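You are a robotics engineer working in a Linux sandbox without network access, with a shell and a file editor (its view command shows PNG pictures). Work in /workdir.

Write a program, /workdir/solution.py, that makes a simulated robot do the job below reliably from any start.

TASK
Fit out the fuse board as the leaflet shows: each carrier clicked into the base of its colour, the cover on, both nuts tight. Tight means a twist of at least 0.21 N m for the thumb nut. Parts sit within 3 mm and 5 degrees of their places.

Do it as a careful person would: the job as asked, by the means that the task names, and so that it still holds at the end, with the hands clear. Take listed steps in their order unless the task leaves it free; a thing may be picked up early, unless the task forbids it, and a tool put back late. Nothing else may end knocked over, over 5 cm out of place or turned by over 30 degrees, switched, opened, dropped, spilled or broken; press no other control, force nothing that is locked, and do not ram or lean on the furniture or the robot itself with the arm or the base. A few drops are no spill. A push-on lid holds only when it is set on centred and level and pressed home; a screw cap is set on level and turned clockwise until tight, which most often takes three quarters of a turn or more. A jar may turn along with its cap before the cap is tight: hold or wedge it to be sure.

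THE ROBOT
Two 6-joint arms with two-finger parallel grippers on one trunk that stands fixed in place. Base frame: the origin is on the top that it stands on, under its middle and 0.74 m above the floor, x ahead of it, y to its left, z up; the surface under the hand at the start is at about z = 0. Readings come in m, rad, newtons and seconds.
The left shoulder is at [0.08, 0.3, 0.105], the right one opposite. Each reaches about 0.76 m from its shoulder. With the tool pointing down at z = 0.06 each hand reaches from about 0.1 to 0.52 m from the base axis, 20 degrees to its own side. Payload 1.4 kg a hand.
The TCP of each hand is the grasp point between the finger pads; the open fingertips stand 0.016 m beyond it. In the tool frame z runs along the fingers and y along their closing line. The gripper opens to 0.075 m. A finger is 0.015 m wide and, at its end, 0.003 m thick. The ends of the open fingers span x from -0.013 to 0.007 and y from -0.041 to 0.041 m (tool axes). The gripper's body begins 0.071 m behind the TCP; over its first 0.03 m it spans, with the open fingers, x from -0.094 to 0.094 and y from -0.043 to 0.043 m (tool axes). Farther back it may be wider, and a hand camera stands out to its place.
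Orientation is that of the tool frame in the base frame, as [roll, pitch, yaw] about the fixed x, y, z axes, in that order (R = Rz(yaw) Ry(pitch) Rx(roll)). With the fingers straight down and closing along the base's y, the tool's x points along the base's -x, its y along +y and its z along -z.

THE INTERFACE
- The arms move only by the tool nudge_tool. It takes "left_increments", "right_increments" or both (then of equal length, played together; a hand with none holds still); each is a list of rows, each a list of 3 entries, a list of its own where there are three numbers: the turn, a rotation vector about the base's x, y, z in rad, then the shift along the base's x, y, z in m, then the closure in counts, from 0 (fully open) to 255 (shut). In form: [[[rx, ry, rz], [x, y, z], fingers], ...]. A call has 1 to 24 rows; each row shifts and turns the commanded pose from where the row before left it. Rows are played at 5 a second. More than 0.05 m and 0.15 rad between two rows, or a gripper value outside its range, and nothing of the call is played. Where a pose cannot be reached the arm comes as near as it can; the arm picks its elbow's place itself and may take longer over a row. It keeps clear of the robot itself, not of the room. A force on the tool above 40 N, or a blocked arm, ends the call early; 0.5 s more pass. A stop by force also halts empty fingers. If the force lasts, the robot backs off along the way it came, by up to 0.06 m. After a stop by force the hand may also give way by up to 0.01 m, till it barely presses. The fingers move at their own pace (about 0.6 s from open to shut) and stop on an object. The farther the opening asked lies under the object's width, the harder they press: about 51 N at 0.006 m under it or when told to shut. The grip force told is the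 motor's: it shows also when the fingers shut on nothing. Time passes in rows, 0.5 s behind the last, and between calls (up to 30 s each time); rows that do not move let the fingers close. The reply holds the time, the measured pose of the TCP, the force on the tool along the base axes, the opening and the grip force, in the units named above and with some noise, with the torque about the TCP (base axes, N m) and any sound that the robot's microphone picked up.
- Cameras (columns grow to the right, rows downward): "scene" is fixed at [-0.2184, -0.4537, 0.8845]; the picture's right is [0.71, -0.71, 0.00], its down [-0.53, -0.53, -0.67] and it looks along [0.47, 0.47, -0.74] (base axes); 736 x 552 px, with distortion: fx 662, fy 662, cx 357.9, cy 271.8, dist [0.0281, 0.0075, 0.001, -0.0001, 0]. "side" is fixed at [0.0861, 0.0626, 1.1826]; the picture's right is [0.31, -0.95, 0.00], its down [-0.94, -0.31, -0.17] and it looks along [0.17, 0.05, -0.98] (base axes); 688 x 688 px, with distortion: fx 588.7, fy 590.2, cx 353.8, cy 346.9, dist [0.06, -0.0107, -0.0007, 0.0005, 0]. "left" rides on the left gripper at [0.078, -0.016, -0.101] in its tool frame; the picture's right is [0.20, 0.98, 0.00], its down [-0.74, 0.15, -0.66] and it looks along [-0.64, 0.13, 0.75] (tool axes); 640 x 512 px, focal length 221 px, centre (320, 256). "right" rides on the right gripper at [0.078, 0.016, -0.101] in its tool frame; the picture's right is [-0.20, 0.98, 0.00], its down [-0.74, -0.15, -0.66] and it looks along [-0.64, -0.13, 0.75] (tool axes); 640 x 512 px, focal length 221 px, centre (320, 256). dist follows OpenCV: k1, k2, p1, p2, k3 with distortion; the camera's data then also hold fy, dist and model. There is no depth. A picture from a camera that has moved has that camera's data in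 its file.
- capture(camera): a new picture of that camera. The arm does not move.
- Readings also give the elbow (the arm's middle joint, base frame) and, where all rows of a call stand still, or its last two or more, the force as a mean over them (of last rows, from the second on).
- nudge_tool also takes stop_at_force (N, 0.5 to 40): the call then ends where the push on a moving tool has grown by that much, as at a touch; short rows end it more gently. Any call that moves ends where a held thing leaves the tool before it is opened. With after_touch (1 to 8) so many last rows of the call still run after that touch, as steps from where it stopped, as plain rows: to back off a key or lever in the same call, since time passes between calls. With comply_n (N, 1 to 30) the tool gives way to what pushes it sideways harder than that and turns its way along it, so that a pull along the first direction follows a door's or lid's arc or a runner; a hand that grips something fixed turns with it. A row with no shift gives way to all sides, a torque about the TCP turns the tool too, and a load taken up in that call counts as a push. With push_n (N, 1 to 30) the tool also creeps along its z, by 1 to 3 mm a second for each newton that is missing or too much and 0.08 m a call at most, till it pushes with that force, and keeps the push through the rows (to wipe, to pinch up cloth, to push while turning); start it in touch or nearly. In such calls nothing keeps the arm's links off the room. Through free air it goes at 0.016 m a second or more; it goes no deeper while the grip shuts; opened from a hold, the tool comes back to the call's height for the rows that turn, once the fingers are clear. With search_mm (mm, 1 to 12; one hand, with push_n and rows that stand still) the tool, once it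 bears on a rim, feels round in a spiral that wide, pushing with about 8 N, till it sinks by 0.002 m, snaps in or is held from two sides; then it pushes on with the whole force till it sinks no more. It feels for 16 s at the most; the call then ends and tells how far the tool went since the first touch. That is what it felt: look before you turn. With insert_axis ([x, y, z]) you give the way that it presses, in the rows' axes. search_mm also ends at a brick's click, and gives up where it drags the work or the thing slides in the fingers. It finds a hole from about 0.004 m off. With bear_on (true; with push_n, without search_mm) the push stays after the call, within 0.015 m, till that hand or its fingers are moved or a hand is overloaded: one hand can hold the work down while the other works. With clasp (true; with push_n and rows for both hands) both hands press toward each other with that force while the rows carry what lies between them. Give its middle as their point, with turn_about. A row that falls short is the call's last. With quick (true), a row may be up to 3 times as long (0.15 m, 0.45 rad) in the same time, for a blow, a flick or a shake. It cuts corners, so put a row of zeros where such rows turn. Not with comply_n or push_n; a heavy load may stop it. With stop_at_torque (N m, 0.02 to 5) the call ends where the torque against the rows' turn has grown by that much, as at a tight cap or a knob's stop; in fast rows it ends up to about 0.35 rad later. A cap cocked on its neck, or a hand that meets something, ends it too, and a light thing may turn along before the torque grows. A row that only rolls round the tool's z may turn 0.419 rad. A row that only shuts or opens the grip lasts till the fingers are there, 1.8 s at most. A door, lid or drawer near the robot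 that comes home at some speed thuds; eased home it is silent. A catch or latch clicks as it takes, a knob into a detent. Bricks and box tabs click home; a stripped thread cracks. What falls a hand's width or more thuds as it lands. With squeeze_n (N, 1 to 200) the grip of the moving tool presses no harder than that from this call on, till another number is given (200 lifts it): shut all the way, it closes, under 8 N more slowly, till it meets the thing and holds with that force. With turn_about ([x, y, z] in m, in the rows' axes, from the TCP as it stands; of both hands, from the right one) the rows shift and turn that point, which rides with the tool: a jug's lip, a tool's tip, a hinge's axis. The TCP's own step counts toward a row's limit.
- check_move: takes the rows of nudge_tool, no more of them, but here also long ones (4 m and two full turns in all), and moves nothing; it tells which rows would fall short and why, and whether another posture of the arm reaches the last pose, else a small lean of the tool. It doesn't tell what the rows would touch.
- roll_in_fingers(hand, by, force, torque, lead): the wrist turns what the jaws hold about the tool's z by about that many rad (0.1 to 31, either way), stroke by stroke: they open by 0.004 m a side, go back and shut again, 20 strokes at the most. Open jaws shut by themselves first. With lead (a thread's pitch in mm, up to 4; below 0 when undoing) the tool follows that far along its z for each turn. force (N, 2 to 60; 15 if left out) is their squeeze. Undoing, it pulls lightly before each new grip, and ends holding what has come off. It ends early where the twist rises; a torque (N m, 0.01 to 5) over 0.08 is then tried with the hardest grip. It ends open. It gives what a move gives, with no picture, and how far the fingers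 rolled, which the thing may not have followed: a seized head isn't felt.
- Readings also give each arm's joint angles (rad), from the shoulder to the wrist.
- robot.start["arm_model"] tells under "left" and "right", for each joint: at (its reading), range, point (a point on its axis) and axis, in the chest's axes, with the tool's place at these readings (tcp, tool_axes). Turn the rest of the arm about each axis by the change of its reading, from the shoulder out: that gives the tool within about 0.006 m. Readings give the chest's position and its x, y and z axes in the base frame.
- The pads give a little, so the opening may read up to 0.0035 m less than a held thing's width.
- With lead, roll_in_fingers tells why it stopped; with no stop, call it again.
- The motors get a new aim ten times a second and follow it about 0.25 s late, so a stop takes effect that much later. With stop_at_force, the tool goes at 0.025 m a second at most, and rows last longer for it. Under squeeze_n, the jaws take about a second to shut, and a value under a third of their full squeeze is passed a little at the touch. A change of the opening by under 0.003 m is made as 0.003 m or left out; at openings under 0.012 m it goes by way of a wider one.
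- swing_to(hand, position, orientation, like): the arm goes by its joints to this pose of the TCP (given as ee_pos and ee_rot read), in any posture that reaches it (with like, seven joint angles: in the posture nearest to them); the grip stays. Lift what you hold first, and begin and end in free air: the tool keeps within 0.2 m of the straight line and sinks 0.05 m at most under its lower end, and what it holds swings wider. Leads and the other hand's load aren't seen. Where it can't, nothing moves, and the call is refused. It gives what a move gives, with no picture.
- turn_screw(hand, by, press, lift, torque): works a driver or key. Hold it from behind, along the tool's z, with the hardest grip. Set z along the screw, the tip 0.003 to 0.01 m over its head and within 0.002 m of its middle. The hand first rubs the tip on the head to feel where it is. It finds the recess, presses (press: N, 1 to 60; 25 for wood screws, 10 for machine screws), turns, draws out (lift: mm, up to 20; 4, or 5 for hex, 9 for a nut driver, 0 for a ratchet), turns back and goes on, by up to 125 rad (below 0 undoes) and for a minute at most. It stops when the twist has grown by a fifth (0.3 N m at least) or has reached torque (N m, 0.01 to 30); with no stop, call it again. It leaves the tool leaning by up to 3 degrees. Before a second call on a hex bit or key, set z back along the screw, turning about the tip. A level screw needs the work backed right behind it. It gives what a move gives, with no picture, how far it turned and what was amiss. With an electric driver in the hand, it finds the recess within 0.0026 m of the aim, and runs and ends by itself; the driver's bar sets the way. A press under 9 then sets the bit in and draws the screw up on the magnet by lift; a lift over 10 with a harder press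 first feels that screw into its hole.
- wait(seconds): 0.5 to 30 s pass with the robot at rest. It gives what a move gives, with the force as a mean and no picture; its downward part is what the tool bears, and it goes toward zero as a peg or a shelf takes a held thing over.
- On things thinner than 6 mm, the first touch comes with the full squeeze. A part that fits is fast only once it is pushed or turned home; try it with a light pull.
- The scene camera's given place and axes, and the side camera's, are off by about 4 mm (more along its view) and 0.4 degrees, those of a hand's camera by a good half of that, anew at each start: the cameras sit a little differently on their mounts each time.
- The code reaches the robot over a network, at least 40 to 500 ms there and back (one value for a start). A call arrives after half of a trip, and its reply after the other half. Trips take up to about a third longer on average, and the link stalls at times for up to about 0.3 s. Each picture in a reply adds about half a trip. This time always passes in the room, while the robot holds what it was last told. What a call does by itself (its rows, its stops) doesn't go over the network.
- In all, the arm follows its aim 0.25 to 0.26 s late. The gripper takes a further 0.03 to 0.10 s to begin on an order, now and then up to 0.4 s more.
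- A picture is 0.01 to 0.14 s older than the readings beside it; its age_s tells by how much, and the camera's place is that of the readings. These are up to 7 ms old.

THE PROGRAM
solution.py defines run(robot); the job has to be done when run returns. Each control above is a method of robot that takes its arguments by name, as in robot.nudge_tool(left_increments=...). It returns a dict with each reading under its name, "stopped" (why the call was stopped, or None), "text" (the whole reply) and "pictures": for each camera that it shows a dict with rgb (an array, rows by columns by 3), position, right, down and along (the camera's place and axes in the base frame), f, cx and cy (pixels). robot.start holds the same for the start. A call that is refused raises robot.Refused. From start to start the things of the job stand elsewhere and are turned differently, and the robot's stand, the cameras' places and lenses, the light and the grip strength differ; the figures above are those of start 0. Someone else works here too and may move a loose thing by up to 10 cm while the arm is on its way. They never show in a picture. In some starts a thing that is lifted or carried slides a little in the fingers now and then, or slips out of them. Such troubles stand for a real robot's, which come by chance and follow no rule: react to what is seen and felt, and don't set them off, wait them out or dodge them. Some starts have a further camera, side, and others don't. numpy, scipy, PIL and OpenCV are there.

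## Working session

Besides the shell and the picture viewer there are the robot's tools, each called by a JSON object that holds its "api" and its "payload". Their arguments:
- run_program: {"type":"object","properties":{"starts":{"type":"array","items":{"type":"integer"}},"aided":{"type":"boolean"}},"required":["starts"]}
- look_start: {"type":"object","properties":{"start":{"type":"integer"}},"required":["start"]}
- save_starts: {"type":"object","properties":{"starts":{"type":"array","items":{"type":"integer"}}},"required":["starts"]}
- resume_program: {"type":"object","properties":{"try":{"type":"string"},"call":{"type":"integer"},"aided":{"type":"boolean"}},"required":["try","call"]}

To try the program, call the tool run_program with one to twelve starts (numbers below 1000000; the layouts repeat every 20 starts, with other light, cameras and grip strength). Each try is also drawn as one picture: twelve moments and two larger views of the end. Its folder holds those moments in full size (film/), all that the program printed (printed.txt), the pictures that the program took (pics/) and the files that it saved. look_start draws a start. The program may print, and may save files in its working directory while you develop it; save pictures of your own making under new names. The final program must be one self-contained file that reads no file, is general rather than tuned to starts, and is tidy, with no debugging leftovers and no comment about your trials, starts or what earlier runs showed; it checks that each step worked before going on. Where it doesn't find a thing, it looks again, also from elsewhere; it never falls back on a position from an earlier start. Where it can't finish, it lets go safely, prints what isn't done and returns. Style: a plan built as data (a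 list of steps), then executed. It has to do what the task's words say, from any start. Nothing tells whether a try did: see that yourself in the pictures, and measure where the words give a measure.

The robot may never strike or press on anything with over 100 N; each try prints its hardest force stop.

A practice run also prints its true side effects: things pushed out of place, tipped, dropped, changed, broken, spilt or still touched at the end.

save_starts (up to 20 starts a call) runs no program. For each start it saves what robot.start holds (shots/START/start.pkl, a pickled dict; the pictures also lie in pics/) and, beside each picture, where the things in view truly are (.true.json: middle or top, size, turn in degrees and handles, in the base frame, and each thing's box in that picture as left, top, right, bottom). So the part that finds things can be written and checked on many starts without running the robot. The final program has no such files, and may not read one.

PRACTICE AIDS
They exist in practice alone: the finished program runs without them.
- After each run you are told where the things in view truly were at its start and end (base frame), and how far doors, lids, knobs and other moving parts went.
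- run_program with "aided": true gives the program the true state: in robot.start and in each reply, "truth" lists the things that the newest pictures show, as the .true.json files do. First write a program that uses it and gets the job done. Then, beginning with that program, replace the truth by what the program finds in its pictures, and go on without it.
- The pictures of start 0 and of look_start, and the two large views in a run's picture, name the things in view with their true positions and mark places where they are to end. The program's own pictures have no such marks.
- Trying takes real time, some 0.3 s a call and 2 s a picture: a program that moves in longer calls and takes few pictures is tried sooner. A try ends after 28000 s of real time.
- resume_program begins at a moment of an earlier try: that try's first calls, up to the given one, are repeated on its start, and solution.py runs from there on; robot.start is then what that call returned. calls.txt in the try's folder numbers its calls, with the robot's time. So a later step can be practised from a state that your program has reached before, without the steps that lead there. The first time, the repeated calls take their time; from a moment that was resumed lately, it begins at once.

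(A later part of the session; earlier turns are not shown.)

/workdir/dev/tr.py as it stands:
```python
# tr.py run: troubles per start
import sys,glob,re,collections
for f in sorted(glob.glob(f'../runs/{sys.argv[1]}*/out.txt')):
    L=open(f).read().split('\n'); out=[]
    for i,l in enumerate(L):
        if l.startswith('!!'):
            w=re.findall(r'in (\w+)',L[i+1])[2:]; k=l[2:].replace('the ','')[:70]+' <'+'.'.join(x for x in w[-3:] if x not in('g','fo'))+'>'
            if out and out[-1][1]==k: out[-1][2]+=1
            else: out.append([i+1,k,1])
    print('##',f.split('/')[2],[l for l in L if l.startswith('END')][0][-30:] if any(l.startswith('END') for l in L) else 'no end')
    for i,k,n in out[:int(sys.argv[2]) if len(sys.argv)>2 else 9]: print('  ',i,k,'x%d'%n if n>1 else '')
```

```bash
cd /workdir/dev; ls; wc -l src/*.py; python tr.py 037 14 | tail -60
```

```text
a.txt
b.txt
build.sh
c.png
c1.png
c2.png
cal1.pkl
cal1.py
cal2.pkl
cal2.py
cal3.pkl
cal3.py
cal4.py
cal5.py
cal6.py
cal7.py
cal8.py
calposes.pkl
cev.pkl
cev.py
cols.json
cref.py
cref2.py
crop.py
cv.pkl
cv0.py
cv1.py
cv_b.pkl
data.py
devhead.py
drops.py
ds.py
e1.py
e2.py
e3.py
e4.py
ed.py
ef.py
fake.py
fing.py
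fm.py
fm2.py
fr.py
geo.py
ho.py
hyp.pkl
kin.py
kin0.py
lg.py
lib.py
m1.png
m2.png
mont.py
nb.py
nb2.py
nb3.py
nb4.py
nb5.py
nb6.py
nb7.py
nd.py
nut.pkl
nv.py
o.png
o0.png
o1.png
o2.png
o3.png
off.py
p1.py
p2.py
p3.py
pd.sh
phead.py
plt.py
pv.py
s1.py
s2.py
s3.py
s4.py
s5.py
s5h.py
sfm.py
spy.py
src
src_bak1
src_bak2
src_bak3
src_ctx2
src_ctx3
sv.py
sv_100.pkl
sv_102.pkl
sv_103.pkl
sv_105.pkl
sv_106.pkl
sv_107.pkl
sv_108.pkl
sv_110.pkl
sv_113.pkl
sv_115.pkl
t.py
t_b.py
t_big.py
t_c.py
t_c2.py
t_cal.py
t_cal2.py
t_col.py
t_col2.py
t_col3.py
t_d.py
t_fr.py
t_fr2.py
t_fr3.py
t_fr4.py
t_geo.py
t_geo2.py
t_geo3.py
t_h.py
t_h2.py
t_h3.py
t_h4.py
t_k.py
t_kin.py
t_n.py
t_p.py
t_r.py
t_v.py
t_w.py
tp1.txt
tp2.txt
tr.py
truth.py
tt.py
x1.py
x2.py
x3.py
x4.py
x5.py
x6.py
x7.py
x8.py
xhead.py
   177 src/a_geometry.py
   145 src/b_robot.py
   234 src/c_shapes.py
   225 src/d_vision.py
    95 src/e_calibration.py
   180 src/f_arm.py
   159 src/g_finding.py
   167 src/h_world.py
   197 src/i_looking.py
   241 src/j_planning.py
   154 src/k_handling.py
   184 src/l_fitting.py
    63 src/m_plan.py
    48 src/n_run.py
  2269 total
## 037_start240 END [] cpu 329.194926754
   15 white base: fingers did not shut on white base <take.pick_up.close_in> 
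## 037_start242 k carrier'] cpu 4223.834228622
   29 yellow base: right hand was stopped <close_in.move.run_free> x3
   50 yellow base: right hand was stopped <settle.move.run_free> 
   55 yellow base: left hand was stopped <close_in.move.run_free> 
   73 black base: black base is not where it was <take.pick_up.inspect> 
   95 black base: right hand was stopped <close_in.move.run_free> 
   102 black base: black base is not where it was <take.pick_up.inspect> 
   117 black base: fingers did not shut on black base <take.pick_up.close_in> 
   120 black base: no black base was found <fetch.take.find> 
## 037_start245 END [] cpu 427.771101037
   15 white base: white base is not where it was <take.pick_up.close_in> 
   33 white base: it could not be taken <enter.fetch.fetch> 
   204 left nut: right hand was stopped <close_in.move.run_free> 
## 037_start246 END [] cpu 537.031470359
   52 black base: black base is not where it was <take.pick_up.inspect> 
## 037_start247 END [] cpu 709.345998517
   133 green carrier: green carrier is not seen in hand <pick_up.measure_hold> 
   151 green carrier: it does not click <click> x3
## 037_start248 END [] cpu 325.670986872
## 037_start250 END [] cpu 2013.726197576
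   25 yellow base: yellow base is not where it was <take.pick_up.close_in> 
   53 black base: black base is not where it was <take.pick_up.inspect> 
   68 black base: black base is not seen in hand <hand_over.measure_hold> 
   74 black base: right hand was stopped <travel.glide.run_free> 
   84 black base: white carrier is not where it was <make_room.pick_up.inspect> 
   125 white carrier: white carrier is not where it was <take.pick_up.inspect> x4
## 037_start253  right nut'] cpu 414.031021292
   93 white carrier: white carrier is not seen in hand <pick_up.measure_hold> 
   95 white carrier: white carrier is not seen in hand <hand_over.measure_hold> x3
   127 yellow carrier: fingers do not get round yellow carrier <go_on.hand_over.close_in> 
   206 cover: cover is not where it was <take.pick_up.close_in> 
   258 tightening right nut: it does not get tight <tighten> x5
## 037_start255 END [] cpu 362.799640399
## 037_start256 END [] cpu 495.985532622
   32 yellow base: right hand was stopped <travel.glide.run_free> 
   97 white carrier: white carrier is not seen in hand <pick_up.measure_hold> 
   214 left nut: left hand was stopped <travel.glide.run_free> 
```

```bash
cd /workdir/dev; cat src/i_looking.py src/k_handling.py
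```

```text
# ---------------------------------------------------------------------------- looking around

class Scout:
    """Takes the hands' cameras to where they see what is wanted, and tells the world what they saw."""

    def __init__(self, world):
        self.world = world

    def park(self, arm):
        self.world.travel(arm, arm.parked)

    def bring(self, arm, q):
        """Take one arm to these readings, once the other one is out of its way."""
        other = self.world.other(arm)
        if abs(other.q - other.parked).max() > 0.1:
            self.park(other)
        self.world.travel(arm, q)

    def glance(self, arm):
        """Take a picture and, if it shows the board, learn from it where the hand is."""
        world, view = self.world, arm.picture()
        view.board_found = world.calibration.learn(arm.side, arm.q, view, BOARD, world.screens(arm))
        arm.carry_load()
        return view

    def look(self, arm):
        view = self.glance(arm)
        self.world.notice(view, self.world.screens(arm, without=self.world.things))
        return view

    def hiding(self, arm, thing):
        """All that may hide a thing from a hand's camera, but for the hand itself."""
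        return join(self.world.screens(arm, without=[thing]), moved(self.world.board, BOARD.solids))

    def inspect(self, arm, thing):
        """From close by, find just how a loose thing lies (it may stand on its blades or lean), and what is around it."""
        world, view = self.world, self.glance(arm)
        solids, ray = self.hiding(arm, thing), thing.middle - view.pose[:3, 3]
        ray[2] = min(ray[2], -0.4 * norm(ray))
        shape = (BODY if thing.is_block else thing.kind).shape(thing.colour)
        guesses = (0, 2, 0), (0.003, 9, 0.06), (0.012, 2, 0.04), (-0.012, 2, 0.04)
        fits = [(replace(thing, pose=along(ray * rise / ray[2]) @ thing.pose).fit_in(view, solids, 6, 5, tilt, 5, shape), doubt)
                for rise, tilt, doubt in guesses[:4 if thing.is_block else 2]]
        found = max(fits, key=lambda offer: offer[0].merit - offer[1])[0]
        seen = convincing(found, thing.kind, expected=shape.pale)
        if seen:
            if abs(found.pose[2, 3] - thing.pose[2, 3]) > 0.008:
                thing.votes = np.zeros((2, 4))
            thing.clarity = 0
            thing.seen_at(found.pose, view, solids)
            level, leaning = (replace(thing, pose=pose).fit_in(view, solids, 3, 3, tilt, 2)
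                              for pose, tilt in ((levelled(thing.pose), 1.5), (thing.pose, 5)))
            thing.pose = (leaning if leaning.support > level.support + 0.06 else level).pose
            if abs(thing.pose[2, :3]).max() > np.cos(5 * DEG):
                hand = arm.pose
                world.calibration.learn_level(arm.side, arm.q, thing.foot)
                thing.pose, view.pose = arm.pose @ inv(hand) @ [thing.pose, view.pose]
            thing.clarity, thing.loose = 1.3, False
        else:
            world.lose(thing)
        world.notice(view, world.screens(arm, without=world.things))
        thing.loose = True
        if not seen:
            raise Trouble(f'the {thing} is not where it was')
        world.things = [other for other in world.things if other is thing or other.colour != thing.colour
                        or not hidden(view.pose[:3, 3], thing.middle[None], other.solids)[0]]

    def locate(self, view, thing, solids, mm=2.0, degrees=1.5):
        """Refine the pose of a thing that is known about this well; tells whether the picture shows it there."""
        found = thing.fit_in(view, solids, mm, mm, degrees, degrees)
        seen = convincing(found, thing.kind, expected=not thing.loose or thing.shape.pale)
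        if seen:
            thing.pose = found.pose
        return seen or thing.kind is not COVER and found.colour > 0.4

    def measure_hold(self, arm, view):
        """See how the load sits in the fingers: it can have slid along them, but not across."""
        thing, grip = arm.load, arm.held_by
        hold = twist(untwist(arm.hold @ grip.tool) * (1, 0, 1, 0, 1, 0)) @ inv(grip.tool)
        solids, best = self.hiding(arm, thing), (0, None)
        for mm, degrees, liking in ((0.8, 0.5, 0.09), (2.5, 1.5, 0.03), (7, 7, 0)):
            doubt = respread(spread((mm, min(mm, 1.5), mm), (0.6, degrees, 0.6)), hold)
            found = fit(view, thing.shape, arm.pose @ hold, doubt, solids, search=mm > 1)
            between_pads = distances(put(arm.pose, PAD), moved(found.pose, thing.kind.solids)) < 0.003
            if between_pads and convincing(found, thing.kind, expected=True):
                best = max(best, (found.merit + liking - 3 * gap(found.pose, thing.pose)[0], found.pose), key=first)
        if not best[0]:
            raise Trouble(f'the {thing} is not seen in the hand')
        arm.hold = inv(arm.pose) @ best[1]
        arm.carry_load()

    def find(self, kind, colour):
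        """The loose thing of this kind and colour; if none is known for sure, the bench is looked over again."""
        def alike():
            return [thing for thing in self.world.things if thing.loose and thing.colour == colour]

        def enough():
            return len(alike()) > (kind is BASE) or any(thing.lead_as(kind) > 8 for thing in alike())

        while self.world.lost_at and not enough():
            with contextlib.suppress(Trouble):
                self.look_at(self.world.lost_at.pop() + np.c_[circle(0.06, 8), np.zeros(8)], 0.24)
        for _ in range(3):
            if not enough():
                self.survey(enough)
        if not alike():
            raise Trouble(f'no {colour} {kind.name} was found')
        best = max(alike(), key=lambda thing: thing.lead_as(kind) + thing.clarity)
        for thing in alike():
            if thing.is_block:
                thing.taken_for = kind if thing is best else None
                thing.decide()
        return best

    def lock_on(self):
        """Find the board, and from it where each hand truly is."""
        world = self.world
        for arm in world.arms:
            arm.grip(0.004)
            self.park(arm)
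        for swing, arm in itertools.product((40, 20, 60, 0), world.arms):
            self.bring(arm, posture(arm.side, swing * DEG, 0.27, 0.2, 30 * DEG))
            found = find_board(arm.picture(), world.other(arm).solids())
            if found.support > 0.7 and found.count > 300 and found.colour > 0.55:
                world.calibration.board_guess = shift(*found.pose[:2, 3]) @ turn('z', heading(found.pose))
                break
        else:
            raise Trouble('the board was not found')
        for arm in (arm, world.other(arm)):
            found = 0
            for distance in (0.34, 0.3, 0.26, 0.36, 0.3, 0.26, 0.3):
                if found < 3:
                    found += self.look_at(put(world.board, skin(*LEGEND, (0.045, 0.045), 0.05)), distance, [arm]).board_found
            if not found:
                raise Trouble(f'the {arm.name} hand does not see the board')

    def look_at(self, points, distance, arms=None, subject=None):
        """Take a picture of these points from about this far, and from elsewhere than the last ones."""
        world, middle, offers = self.world, points.mean(0), []
        for arm in arms or world.arms:
            count, random = 600, world.random
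            outward = np.arctan2(middle[1] - arm.side * SHOULDER[1], middle[0] - SHOULDER[0])
            tools = tool_down(outward + random.normal(0, 35 * DEG, count), random.uniform(-20, 55, count) * DEG)
            tools = tools @ turn('x', random.normal(0, 8 * DEG, count))
            ahead = np.c_[-random.uniform(0.05, 0.35, count), random.normal(0, 0.2, count), np.ones(count)]
            sights = np.einsum('nij,nj->ni', tools[:, :3, :3], ahead / norm(ahead, axis=1, keepdims=True))
            eyes = middle - sights * distance * random.uniform(0.9, 1.3, (count, 1))
            tools[:, :3, 3] = eyes - put(tools, arm.mount[:3, 3])
            q = world.calibration.readings_for(arm.side, tools)
            novelty = norm(eyes[:, None] - np.reshape([np.ones(3)] + world.eyes[-4:], (-1, 3)), axis=2).min(1)
            merit = (ramp(novelty, 0, 0.5 * distance) - sights[:, 2] - 1.5 * norm(eyes - middle, axis=1) / distance
                     - 0.08 * norm(q - arm.q, axis=1) + 0.5 * ramp(slack(q), 0, 0.3))
            offers += [(merit[k], arm, q[k], tools[k]) for k in np.flatnonzero(slack(q) > 0.08)]
        screens = join(world.fixed_solids(), world.thing_solids([subject]))
        screens = screens[[distances(points, solid[None]).min() > 0 for solid in screens]]
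        for _, arm, q, tool in sorted(offers, key=lambda offer: -offer[0]):
            if (arm.view_from(tool, arm.opening).shows(points, screens).mean() > 0.7
                    and world.room(arm, q, world.obstacles(arm, other_q=world.other(arm).parked), arm.opening) > 0.02):
                self.bring(arm, q)
                return self.look(arm)
        raise Trouble('there is no place to look from')

    def survey(self, enough=lambda: False):
        """Look over the bench, view by view, till all of it has been seen well or enough has been found."""
        world, fixed = self.world, self.world.fixed_solids()
        for arm in world.arms:
            self.park(arm)
            arm.grip(0.004)
        places = grid((0.02, 0.7), (-0.72, 0.72), 0.03) + (0, 0, 0.02)
        places = places[(distances(places, join(fixed, MAST)) > 0.005) & (abs(places[:, 1] - world.board[1, 3]) < 0.62)]
        offers = []
        for arm in world.arms:
            swing, reach, pitch = world.random.uniform((-100 * DEG, 0.15, 5 * DEG), (100 * DEG, 0.4, 40 * DEG), (120, 3)).T
            q = posture(arm.side, swing, reach, world.random.uniform(0.14, 0.22, 120), pitch)
            q = q[slack(q) > 0.05]
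            obstacles = world.obstacles(arm, other_q=world.other(arm).parked)
            for q in q[world.room(arm, q, obstacles, arm.opening) > 0.03]:
                view = arm.view_from(world.calibration.hand(arm.side, q), arm.opening)
                sights = view.pose[:3, 3] - places
                far = norm(sights, axis=1)
                seen = view.shows(places, join(fixed, MAST, foot_solids(arm.side))) & view.shows(places + (0, 0, 0.03))
                offers.append((arm, q, seen * ramp(far, 0.55, 0.3) * ramp(sights[:, 2] / far, 0.45, 0.75)))
        wanted, chosen = np.full(len(places), 1.5), []
        while len(chosen) < 20:
            arm, q, sight = max(offers, key=lambda offer: np.minimum(offer[2], wanted) @ wanted)
            if np.minimum(sight, wanted) @ wanted < 4:
                break
            wanted = np.maximum(wanted - sight, 0)
            chosen.append((arm, q))
        for arm, q in sorted(chosen, key=lambda offer: (offer[0].side, offer[1][0])):
            if enough():
                break
            self.bring(arm, q)
            self.look(arm)
        world.unseen = NO_SOLIDS


# ---------------------------------------------------------------------------- taking things and laying them down

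class Hands:
    """Takes things, passes them from hand to hand and lays them down."""
    TOUCH = 15

    def __init__(self, world, scout):
        self.world, self.scout = world, scout
        self.mishaps = []

    def readings(self, arm, tool):
        return self.world.calibration.readings_for(arm.side, tool)

    def fetch(self, step):
        """Get the step's thing into a hand that can fit it, and tell which."""
        for _ in range(10):
            arm = next((arm for arm in self.world.arms if arm.load), None)
            if arm is None:
                self.take(step)
            elif self.go_on(arm, step):
                return arm
        raise Trouble('it could not be taken')

    def take(self, step):
        thing = self.scout.find(step.kind, step.colour)
        pick = Planner(self.world, thing, step, self.mishaps).pick()
        if pick.ease < Planner.LEAST:
            self.make_room(thing)
        else:
            self.pick_up(thing, pick, lambda: self.scout.find(step.kind, step.colour) is thing)

    def go_on(self, arm, step):
        """Tell whether a hand can fit what it holds; if not, pass that on or lay it down."""
        thing, grip = arm.load, replace(arm.held_by, tool=inv(arm.hold))
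        planner = Planner(self.world, thing, step if (thing.kind, thing.colour) == (step.kind, step.colour) else None)
        ease, hand_over = planner.onward(arm, grip) if planner.step and arm.tries < 3 else (0, None)
        if ease and not hand_over:
            ease = min(ease, planner.fitting_eases(arm, grip.tool, grip.width).max())
        arm.tries += 1
        if ease < Planner.GOOD:
            other_ease, spot = planner.laying(arm, grip)
            if planner.rather(other_ease, ease):
                self.put_down(arm, spot)
                return False
        if hand_over:
            self.hand_over(arm, hand_over)
        return not hand_over

    def recover(self):
        """After a trouble: note what has left the fingers, and get the hands clear."""
        for arm in self.world.arms:
            arm.call('wait', seconds=0.5)
            if arm.load and not arm.holds_on:
                self.world.lose(arm.load)
                arm.load = None
            with contextlib.suppress(Trouble):
                arm.find_aim()
                if self.world.room(arm, arm.q, self.world.scenery(arm), arm.opening, arm.load_balls()) < 0.012:
                    arm.lift(0.025)

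    def make_room(self, thing):
        """There is no way to take a thing: move its nearest neighbour that can be moved, or else look again."""
        near = [(distances(thing.middle, other.solids), other) for other in self.world.things
                if other.loose and other.kind in GRIPS and other is not thing]
        for distance, other in sorted(near, key=first):
            pick = Planner(self.world, other, mishaps=self.mishaps).pick() if distance < 0.07 else Pick(0)
            if pick.ease >= Planner.LEAST:
                return self.pick_up(other, pick)
        self.mishaps.clear()
        self.scout.look_at(thing.middle[None], 0.22, subject=thing)

    def pick_up(self, thing, pick, still_wanted=lambda: True):
        """Take a thing off the bench, unless a close look shows that the plan was wrong."""
        arm, grip, planned = pick.arm, pick.grip, (thing.kind, thing.pose)
        way = way_in(grip.leaning(pick.lean), grip.up)
        self.mishaps.append((arm, thing.pose @ way[0]))
        self.scout.bring(arm, self.readings(arm, thing.pose @ way[-1]))
        arm.grip(pick.opening)
        self.scout.inspect(arm, thing)
        planner = Planner(self.world, thing)
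        q, reach = planner.reach(arm, thing.pose @ way)
        space, opening = planner.opening_for(arm, q, grip) if reach > 0 else (0, None)
        if still_wanted() and thing.kind is planned[0] and gap(planned[1], thing.pose)[1] < 0.4 and space > pick.ease / 3:
            arm.grip(opening)
            self.close_in(arm, thing, grip, pick.lean)
            arm.lift(0.03)
            self.scout.measure_hold(arm, self.scout.glance(arm))
        self.mishaps.pop()

    def close_in(self, arm, thing, grip, lean=0):
        """From where the hand first looks, bring the fingers round a thing and shut them."""
        tool = grip.leaning(lean)
        arm.move(thing.pose @ along(0.028 * grip.up) @ tool, pace=0.012)
        hand = arm.pose
        view = self.scout.glance(arm)
        thing.pose = arm.pose @ inv(hand) @ thing.pose
        if not self.scout.locate(view, thing, self.scout.hiding(arm, thing)):
            if thing.loose:
                self.world.lose(thing)
            raise Trouble(f'the {thing} is not where it was')
        start, goal = thing.pose @ along(0.024 * grip.up) @ tool, thing.pose @ tool
        arm.settle(start, 1.5 * MM, 2)
        try:
            arm.move(goal, pace=0.006, stop_at_force=self.TOUCH)
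            arm.settle(goal, 1.5 * MM, 2)
            if gap(arm.pose, goal)[0] > 0.006:
                raise Trouble(f'the fingers do not get round the {thing}')
            arm.grip(0)
            if abs(arm.opening + 0.001 - grip.width) > 0.004:
                arm.grip(min(grip.width + 0.012, FULL_OPENING))
                raise Trouble(f'the fingers did not shut on the {thing}')
        except Trouble:
            arm.find_aim()
            arm.move(start, pace=0.008)
            raise
        arm.load, arm.hold, arm.held_by, thing.loose = thing, inv(arm.pose) @ thing.pose, grip, False
        arm.tries = 0

    def hand_over(self, giver, plan):
        world, thing, taker, grip = self.world, giver.load, plan.taker, plan.grip
        self.scout.bring(giver, self.readings(giver, plan.pose @ inv(giver.hold)))
        self.scout.measure_hold(giver, self.scout.glance(giver))
        giver.settle(plan.pose @ inv(giver.hold), 3 * MM, 1)
        taker.grip(plan.opening)
        world.travel(taker, self.readings(taker, thing.pose @ way_in(grip.tool, grip.up)[-1]))
        view = self.scout.glance(taker)
        if not self.scout.locate(view, thing, self.scout.hiding(taker, thing), 6, 2.5):
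            raise Trouble(f'the {thing} is not seen in the other hand')
        self.close_in(taker, thing, grip)
        self.let_go(giver, 0.02)
        giver.move(giver.pose @ shift(z=-0.05), pace=0.012)
        self.scout.measure_hold(taker, self.scout.glance(taker))

    def let_go(self, arm, by):
        width, arm.load = arm.held_by.width, None
        arm.grip(min(width + by, FULL_OPENING))

    def put_down(self, arm, pose=None):
        """Lay the load down on the bench, at this pose or else at any free one."""
        thing = arm.load
        if pose is None:
            _, pose = Planner(self.world, thing).laying(arm, replace(arm.held_by, tool=inv(arm.hold)))
        if pose is None:
            raise Trouble(f'there is no place for the {thing}')
        self.scout.bring(arm, self.readings(arm, shift(z=0.04) @ pose @ inv(arm.hold)))
        with contextlib.suppress(Trouble):
            self.scout.measure_hold(arm, self.scout.glance(arm))
        arm.follow(arm.straight_to(shift(z=-0.002) @ pose @ inv(arm.hold), 0.006), stop_at_force=self.TOUCH)
        arm.find_aim()
        self.let_go(arm, 0.012)
        thing.pose, thing.loose, thing.clarity = pose, True, 1.0
        arm.lift(0.04)
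```

```bash
cd /workdir/dev; cat src/l_fitting.py src/m_plan.py src/n_run.py
```

```text
# ---------------------------------------------------------------------------- fitting things to the board

@dataclass
class Entry:
    """How a thing is worked into its place, one corner first; that may be mirrored in y.

    A move gives that corner's offset from its own place (mm), the thing's tilt toward the corner, along x and
    along y (degrees), the push toward the corner (N) and a number of rows. The first move is in free air; if it is
    the only one, the robot feels for the way in by itself. The thing is in once it is less than `sunk` over its
    place; else it is tried again, at the next of the shifts (mm).
    """
    corner: tuple
    moves: list
    sunk: float
    shifts: list


class Fitter:
    """Sets held things into their places on the board."""

    def __init__(self, world, scout, hands):
        self.world, self.scout, self.hands = world, scout, hands

    def tool_for(self, arm, place, height=0.0):
        """The tool's pose with its load this high over a place on the board."""
        return self.world.board @ shift(z=height) @ place @ inv(arm.hold)

    def sight(self, arm):
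        """One picture gives both the board and the load."""
        self.scout.measure_hold(arm, self.scout.glance(arm))

    def offset(self, thing, place):
        """How far a thing is from a place on the board: across, above, and by which angle."""
        off = inv(self.world.board @ place) @ thing.pose
        return norm(off[:2, 3]), off[2, 3], gap(np.eye(4), off)[1]

    def hover(self, arm, step):
        """Bring the load over its place, the way round that suits the arm, and tell that place."""
        eases = Planner(self.world, arm.load, step).fitting_eases(arm, inv(arm.hold), arm.held_by.width)
        if eases.max() < Planner.LEAST:
            raise Trouble('it cannot be fitted as it is held')
        place = step.place @ step.turns[eases.argmax()]
        self.scout.bring(arm, self.hands.readings(arm, self.tool_for(arm, place, step.hover)))
        self.sight(arm)
        arm.settle(self.tool_for(arm, place, step.hover), 3 * MM, 2)
        return place

    def line_up(self, arm, place):
        """Hold the load at this place, in free air."""
        arm.settle(self.tool_for(arm, place, 0.003), 2 * MM, 2)
        self.sight(arm)
        arm.settle(self.tool_for(arm, place))

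    def work_in(self, arm, place, entry):
        """The hand leans toward its own side, unless a post stands there."""
        by_post = arm.side * place[1, 3] > 2 * POCKET_PITCH
        corner = np.multiply(entry.corner, (1, -arm.side if by_post else arm.side, 1))
        toward, stages, board = np.copysign(1, corner), [], self.world.board
        for offset, tilts, push, rows in entry.moves:
            point = place[:3, 3] + corner + toward * offset * MM
            tilt = turn('y', toward[0] * tilts[0] * DEG) @ turn('x', -toward[1] * tilts[1] * DEG)
            pose = along(point) @ tilt @ along(-corner - place[:3, 3]) @ place
            if rows:
                at = point if any(tilts) else put(pose, corner * (0, 0, 1))
                stages.append((self.tool_for(arm, pose), board[:3, :3] @ (toward * push), put(board, at), rows))
            else:
                self.line_up(arm, pose)
        if not stages:
            arm.send([arm.aim] * 2, push_n=5, search_mm=4, insert_axis=[0, 0, -1])
        elif not arm.press(stages):
            raise Trouble('the hand was stopped')

    def enter(self, step):
        """Get the step's thing well into its place; tell the hand that holds it, and the place."""
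        arm = self.hands.fetch(step)
        place = self.hover(arm, step)
        for x, y in step.entry.shifts:
            self.work_in(arm, shift(x * MM, y * MM) @ place, step.entry)
            if not arm.holds_on:
                raise Trouble('it has left the fingers')
            across, above, _ = self.offset(arm.load, place)
            if above < step.entry.sunk:
                return arm, place
            arm.relax()
            if across < 0.009:
                arm.lift(0.008)
            else:
                arm.lift(max(step.hover - above, 0.008))
                place = self.hover(arm, step)
        raise Trouble('it does not go in')

    def push_down(self, arm, place, force):
        """Push the load home where it is, and ease off again."""
        tool = shift(z=-self.offset(arm.load, place)[1]) @ arm.pose
        point = arm.load.pose[:3, 3]
        arm.press([(tool, (0, 0, -push), point, rows) for push, rows in ((force, 5), (force, 2), (2, 4))])

    def leave(self, arm, step, place):
        """Let go of the load and rise."""
        thing = arm.load
        arm.relax()
        self.hands.let_go(arm, 0.005)
        thing.pose, self.world.fitted[step] = self.world.board @ place, (arm, thing, place)
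        arm.lift(0.03)

    def confirm(self, step):
        """See that a thing sits where it was left; if no look bears that out, the step is to be done again."""
        arm, thing, place = self.world.fitted[step]
        for again in range(4):
            view = self.scout.look_at(thing.middle[None], 0.17, [arm], thing) if again else self.scout.glance(arm)
            thing.pose = self.world.board @ place
            seen = self.scout.locate(view, thing, self.scout.hiding(arm, thing), 2, 2)
            across, above, angle = self.offset(thing, place)
            if seen and across < 0.005 and above < (0.006 if step.entry else 0.0035) and angle < 5 * DEG:
                thing.pose = self.world.board @ place
                return
        del self.world.fitted[step]
        thing.loose = step.entry is not None
        if thing.loose and not seen:
            self.world.lose(thing)
        raise Trouble('it does not sit right')

    def seat(self, step):
        arm, place = self.enter(step)
        self.leave(arm, step, place)

    def click(self, step):
        arm, place = self.enter(step)
        arm.heard = ''
        for force in (22, 26, 30):
            if 'snap' not in arm.heard:
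                self.push_down(arm, place, force)
        if 'snap' not in arm.heard:
            raise Trouble('it does not click')
        self.leave(arm, step, place)

    def widest_stroke(self, nut, step):
        """The arm that turns a nut farthest in one stroke, its tool's pose on the nut, and the angle to either side."""
        planner, offers = Planner(self.world, nut, step), []
        for arm, grip in itertools.product(self.world.arms, planner.grips):
            if grip.face[0, 0] == 1 and grip.pitch > 0:
                eases = planner.fitting_eases(arm, grip.tool, grip.width + 0.01)
                for count in range(1, 5):
                    least = np.min([np.roll(eases, k) for k in range(-count, count + 1)], 0)
                    merit = least.max() * (count + 3) / 7 - 0.8 * abs(grip.pitch - 24 * DEG)
                    offers.append((merit, arm, step.turns[least.argmax()] @ grip.tool, count * 2 * np.pi / len(eases)))
        return max(offers, key=first)[1:]

    def tighten(self, step):
        """Turn a nut down stroke by stroke: briskly till it resists, then slowly till it has twice stood the full twist."""
        world, width = self.world, 2 * NUT_RADIUS
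        nut = min(world.things, key=lambda thing: gap(thing.pose, world.board @ step.place)[0])
        arm, tool, sweep = self.widest_stroke(nut, step)

        def pose_at(angle):
            return world.board @ step.place @ shift(z=0.0015) @ turn('z', angle) @ tool

        def arc(start, end, pace):
            return self.hands.readings(arm, pose_at(np.linspace(start, end, int(abs(end - start) / pace) + 2)[1:]))

        self.scout.bring(arm, self.hands.readings(arm, shift(z=0.03) @ pose_at(0)))
        arm.grip(width + 0.014)
        self.scout.glance(arm)
        arm.move(pose_at(0), pace=0.006, stop_at_force=self.hands.TOUCH)
        angle, stops, strokes = 0, 0, [(8 * DEG, 0.15), (2.5 * DEG, 0.26), (2.5 * DEG, 0.26)]
        for _ in range(70):
            pace, torque = strokes[stops]
            arm.run_free(arc(angle, sweep, 8 * DEG))
            arm.settle(pose_at(sweep), 2.5 * MM, 2)
            arm.grip(0)
            gripped = abs(arm.opening + 0.001 - width) < 0.004
            stopped = gripped and not arm.follow(arc(sweep, max(-sweep, sweep - 22 * pace), pace), stop_at_torque=torque)
            angle, stops = heading(arm.pose @ inv(pose_at(0))), stops + 1 if stopped else 0
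            arm.grip(width + 0.014)
            arm.find_aim()
            if not gripped or stops == len(strokes):
                break
        if stops == len(strokes):
            world.fitted[step] = arm, nut, step.place
        arm.lift(0.03)
        if step not in world.fitted:
            raise Trouble('it does not get tight')


# ---------------------------------------------------------------------------- the plan

@dataclass(eq=False)
class Step:
    """A thing, its place on the board and how it is fitted; how high it hovers first, and the ways round it may sit."""
    name: str
    kind: Kind
    colour: str
    place: np.ndarray
    entry: Entry
    action: callable
    hover: float
    turns: np.ndarray = field(default_factory=lambda: HALF_TURNS)

    def places(self, world):
        return world.board @ self.place @ self.turns


BASE_Z = 0.044
CARRIER_Z = BASE_Z + (BASE_SIZE[2] + CARRIER_SIZE[2]) / 2
COVER_Z = 0.0425
NUT_Z = COVER_Z + HOOD[2][1] + NUT_HEIGHT / 2
THREAD = 0.0055

INTO_POCKET = Entry(BASE_SIZE / 2 * (-1, 1, -1), [
    ((-3.5, -3.5, -13), (8, 8), (0, 0, 0), 0),
    ((-3.5, -3.5, -6), (8, 8), (0, 0, 1.5), 3),
    ((0, 0, -7), (8, 8), (4, 4, 2), 4),
    ((0, 0, -4), (8, 0), (3, 3, 4), 4),
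    ((0, 0, -1), (0, 0), (3, 1, 5), 4),
    ((0, 0, 0), (0, 0), (0, 0, 10), 3),
    ((0, 0, 0), (0, 0), (0, 0, 3), 2),
], 0.003, [(0, 0), (2, 0), (-2, 0), (0, 0)])

INTO_SLOTS = Entry((0, BLADE_SIZE[1] / 2, -CARRIER_SIZE[2] / 2 - BLADE_SIZE[2]), [
    ((0, -2.5, -17), (0, 8), (0, 0, 0), 0),
    ((0, -2.5, -10), (0, 8), (0, 0, 2), 3),
    ((0, 0, -9), (0, 8), (0, 2.5, 3), 3),
    ((0, 0, -7), (0, 0), (0, 1.5, 5), 3),
    ((0, 0, -6), (0, 0), (0, 0, 6), 1),
], 0.0105, [(0, 0), (-1.5, 0), (1.5, 0), (0, 0), (-3, 0), (3, 0)])

OVER_STUDS = Entry((0, HOLE_X, -1e-6), [
    ((0, 0, -25), (0, 0), (0, 0, 0), 0),
], 0.004, [(0, 0), (0, 0), (2, 0), (-2, 0), (0, 2), (0, -2)])

ONTO_STUD = Entry((0, 0, -NUT_HEIGHT / 2), [
    ((0, 0, -16), (0, 0), (0, 0, 0), 0),
], 0.008, [(0, 0), (0, 0), (-3, 0), (3, 0), (0, 3), (0, -3)])

PLAN = [
    *[Step(f'the {colour} base', BASE, colour, shift(0, pocket_y(colour), BASE_Z), INTO_POCKET, Fitter.seat, 0.035)
      for colour in COLOURS],
    *[Step(f'the {colour} carrier', CARRIER, colour, shift(0, pocket_y(colour), CARRIER_Z), INTO_SLOTS, Fitter.click, 0.04)
      for colour in COLOURS],
    Step('the cover', COVER, 'cream', shift(STUDS[0][0, 3], 0, COVER_Z) @ turn('z', np.pi / 2), OVER_STUDS, Fitter.seat, 0.078),
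    *[Step(f'the {side} nut', NUT, 'brass', stud @ shift(z=NUT_Z + THREAD), ONTO_STUD, Fitter.seat, 0.03, ALL_ROUND)
      for side, stud in zip(SIDES, STUDS)],
    *[Step(f'tightening the {side} nut', NUT, 'brass', stud @ shift(z=NUT_Z), None, Fitter.tighten, 0.03, ALL_ROUND)
      for side, stud in zip(SIDES, STUDS)],
]


# ---------------------------------------------------------------------------- doing the job

class Job:
    ATTEMPTS = 10

    def __init__(self, world):
        self.world, self.scout = world, Scout(world)
        self.hands = Hands(world, self.scout)
        self.fitter = Fitter(world, self.scout, self.hands)

    def attempt(self, name, action, *arguments):
        """Do something, again and again if it goes wrong; tells whether it was done."""
        for _ in range(self.ATTEMPTS):
            try:
                action(*arguments)
                return True
            except (Trouble, self.world.robot.Refused) as trouble:
                print(f'{name}: {trouble}')
                self.hands.recover()
        return False

    def look_over(self):
        self.scout.lock_on()
        self.scout.survey()
        if not self.world.is_complete():
            self.scout.survey(self.world.is_complete)

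    def fit(self, step):
        if step not in self.world.fitted:
            step.action(self.fitter, step)
        self.fitter.confirm(step)

    def stand_back(self):
        for arm in self.world.arms:
            if arm.load:
                self.hands.put_down(arm)
            self.scout.park(arm)


def run(robot):
    job, left = Job(World(robot)), list(PLAN)
    if job.attempt('looking over the bench', job.look_over):
        while left and job.attempt(left[0].name, job.fit, left[0]):
            left.pop(0)
    job.attempt('standing back', job.stand_back)
    print('Not done: ' + ', '.join(step.name for step in left) if left else 'The fuse board is fitted out.')
```

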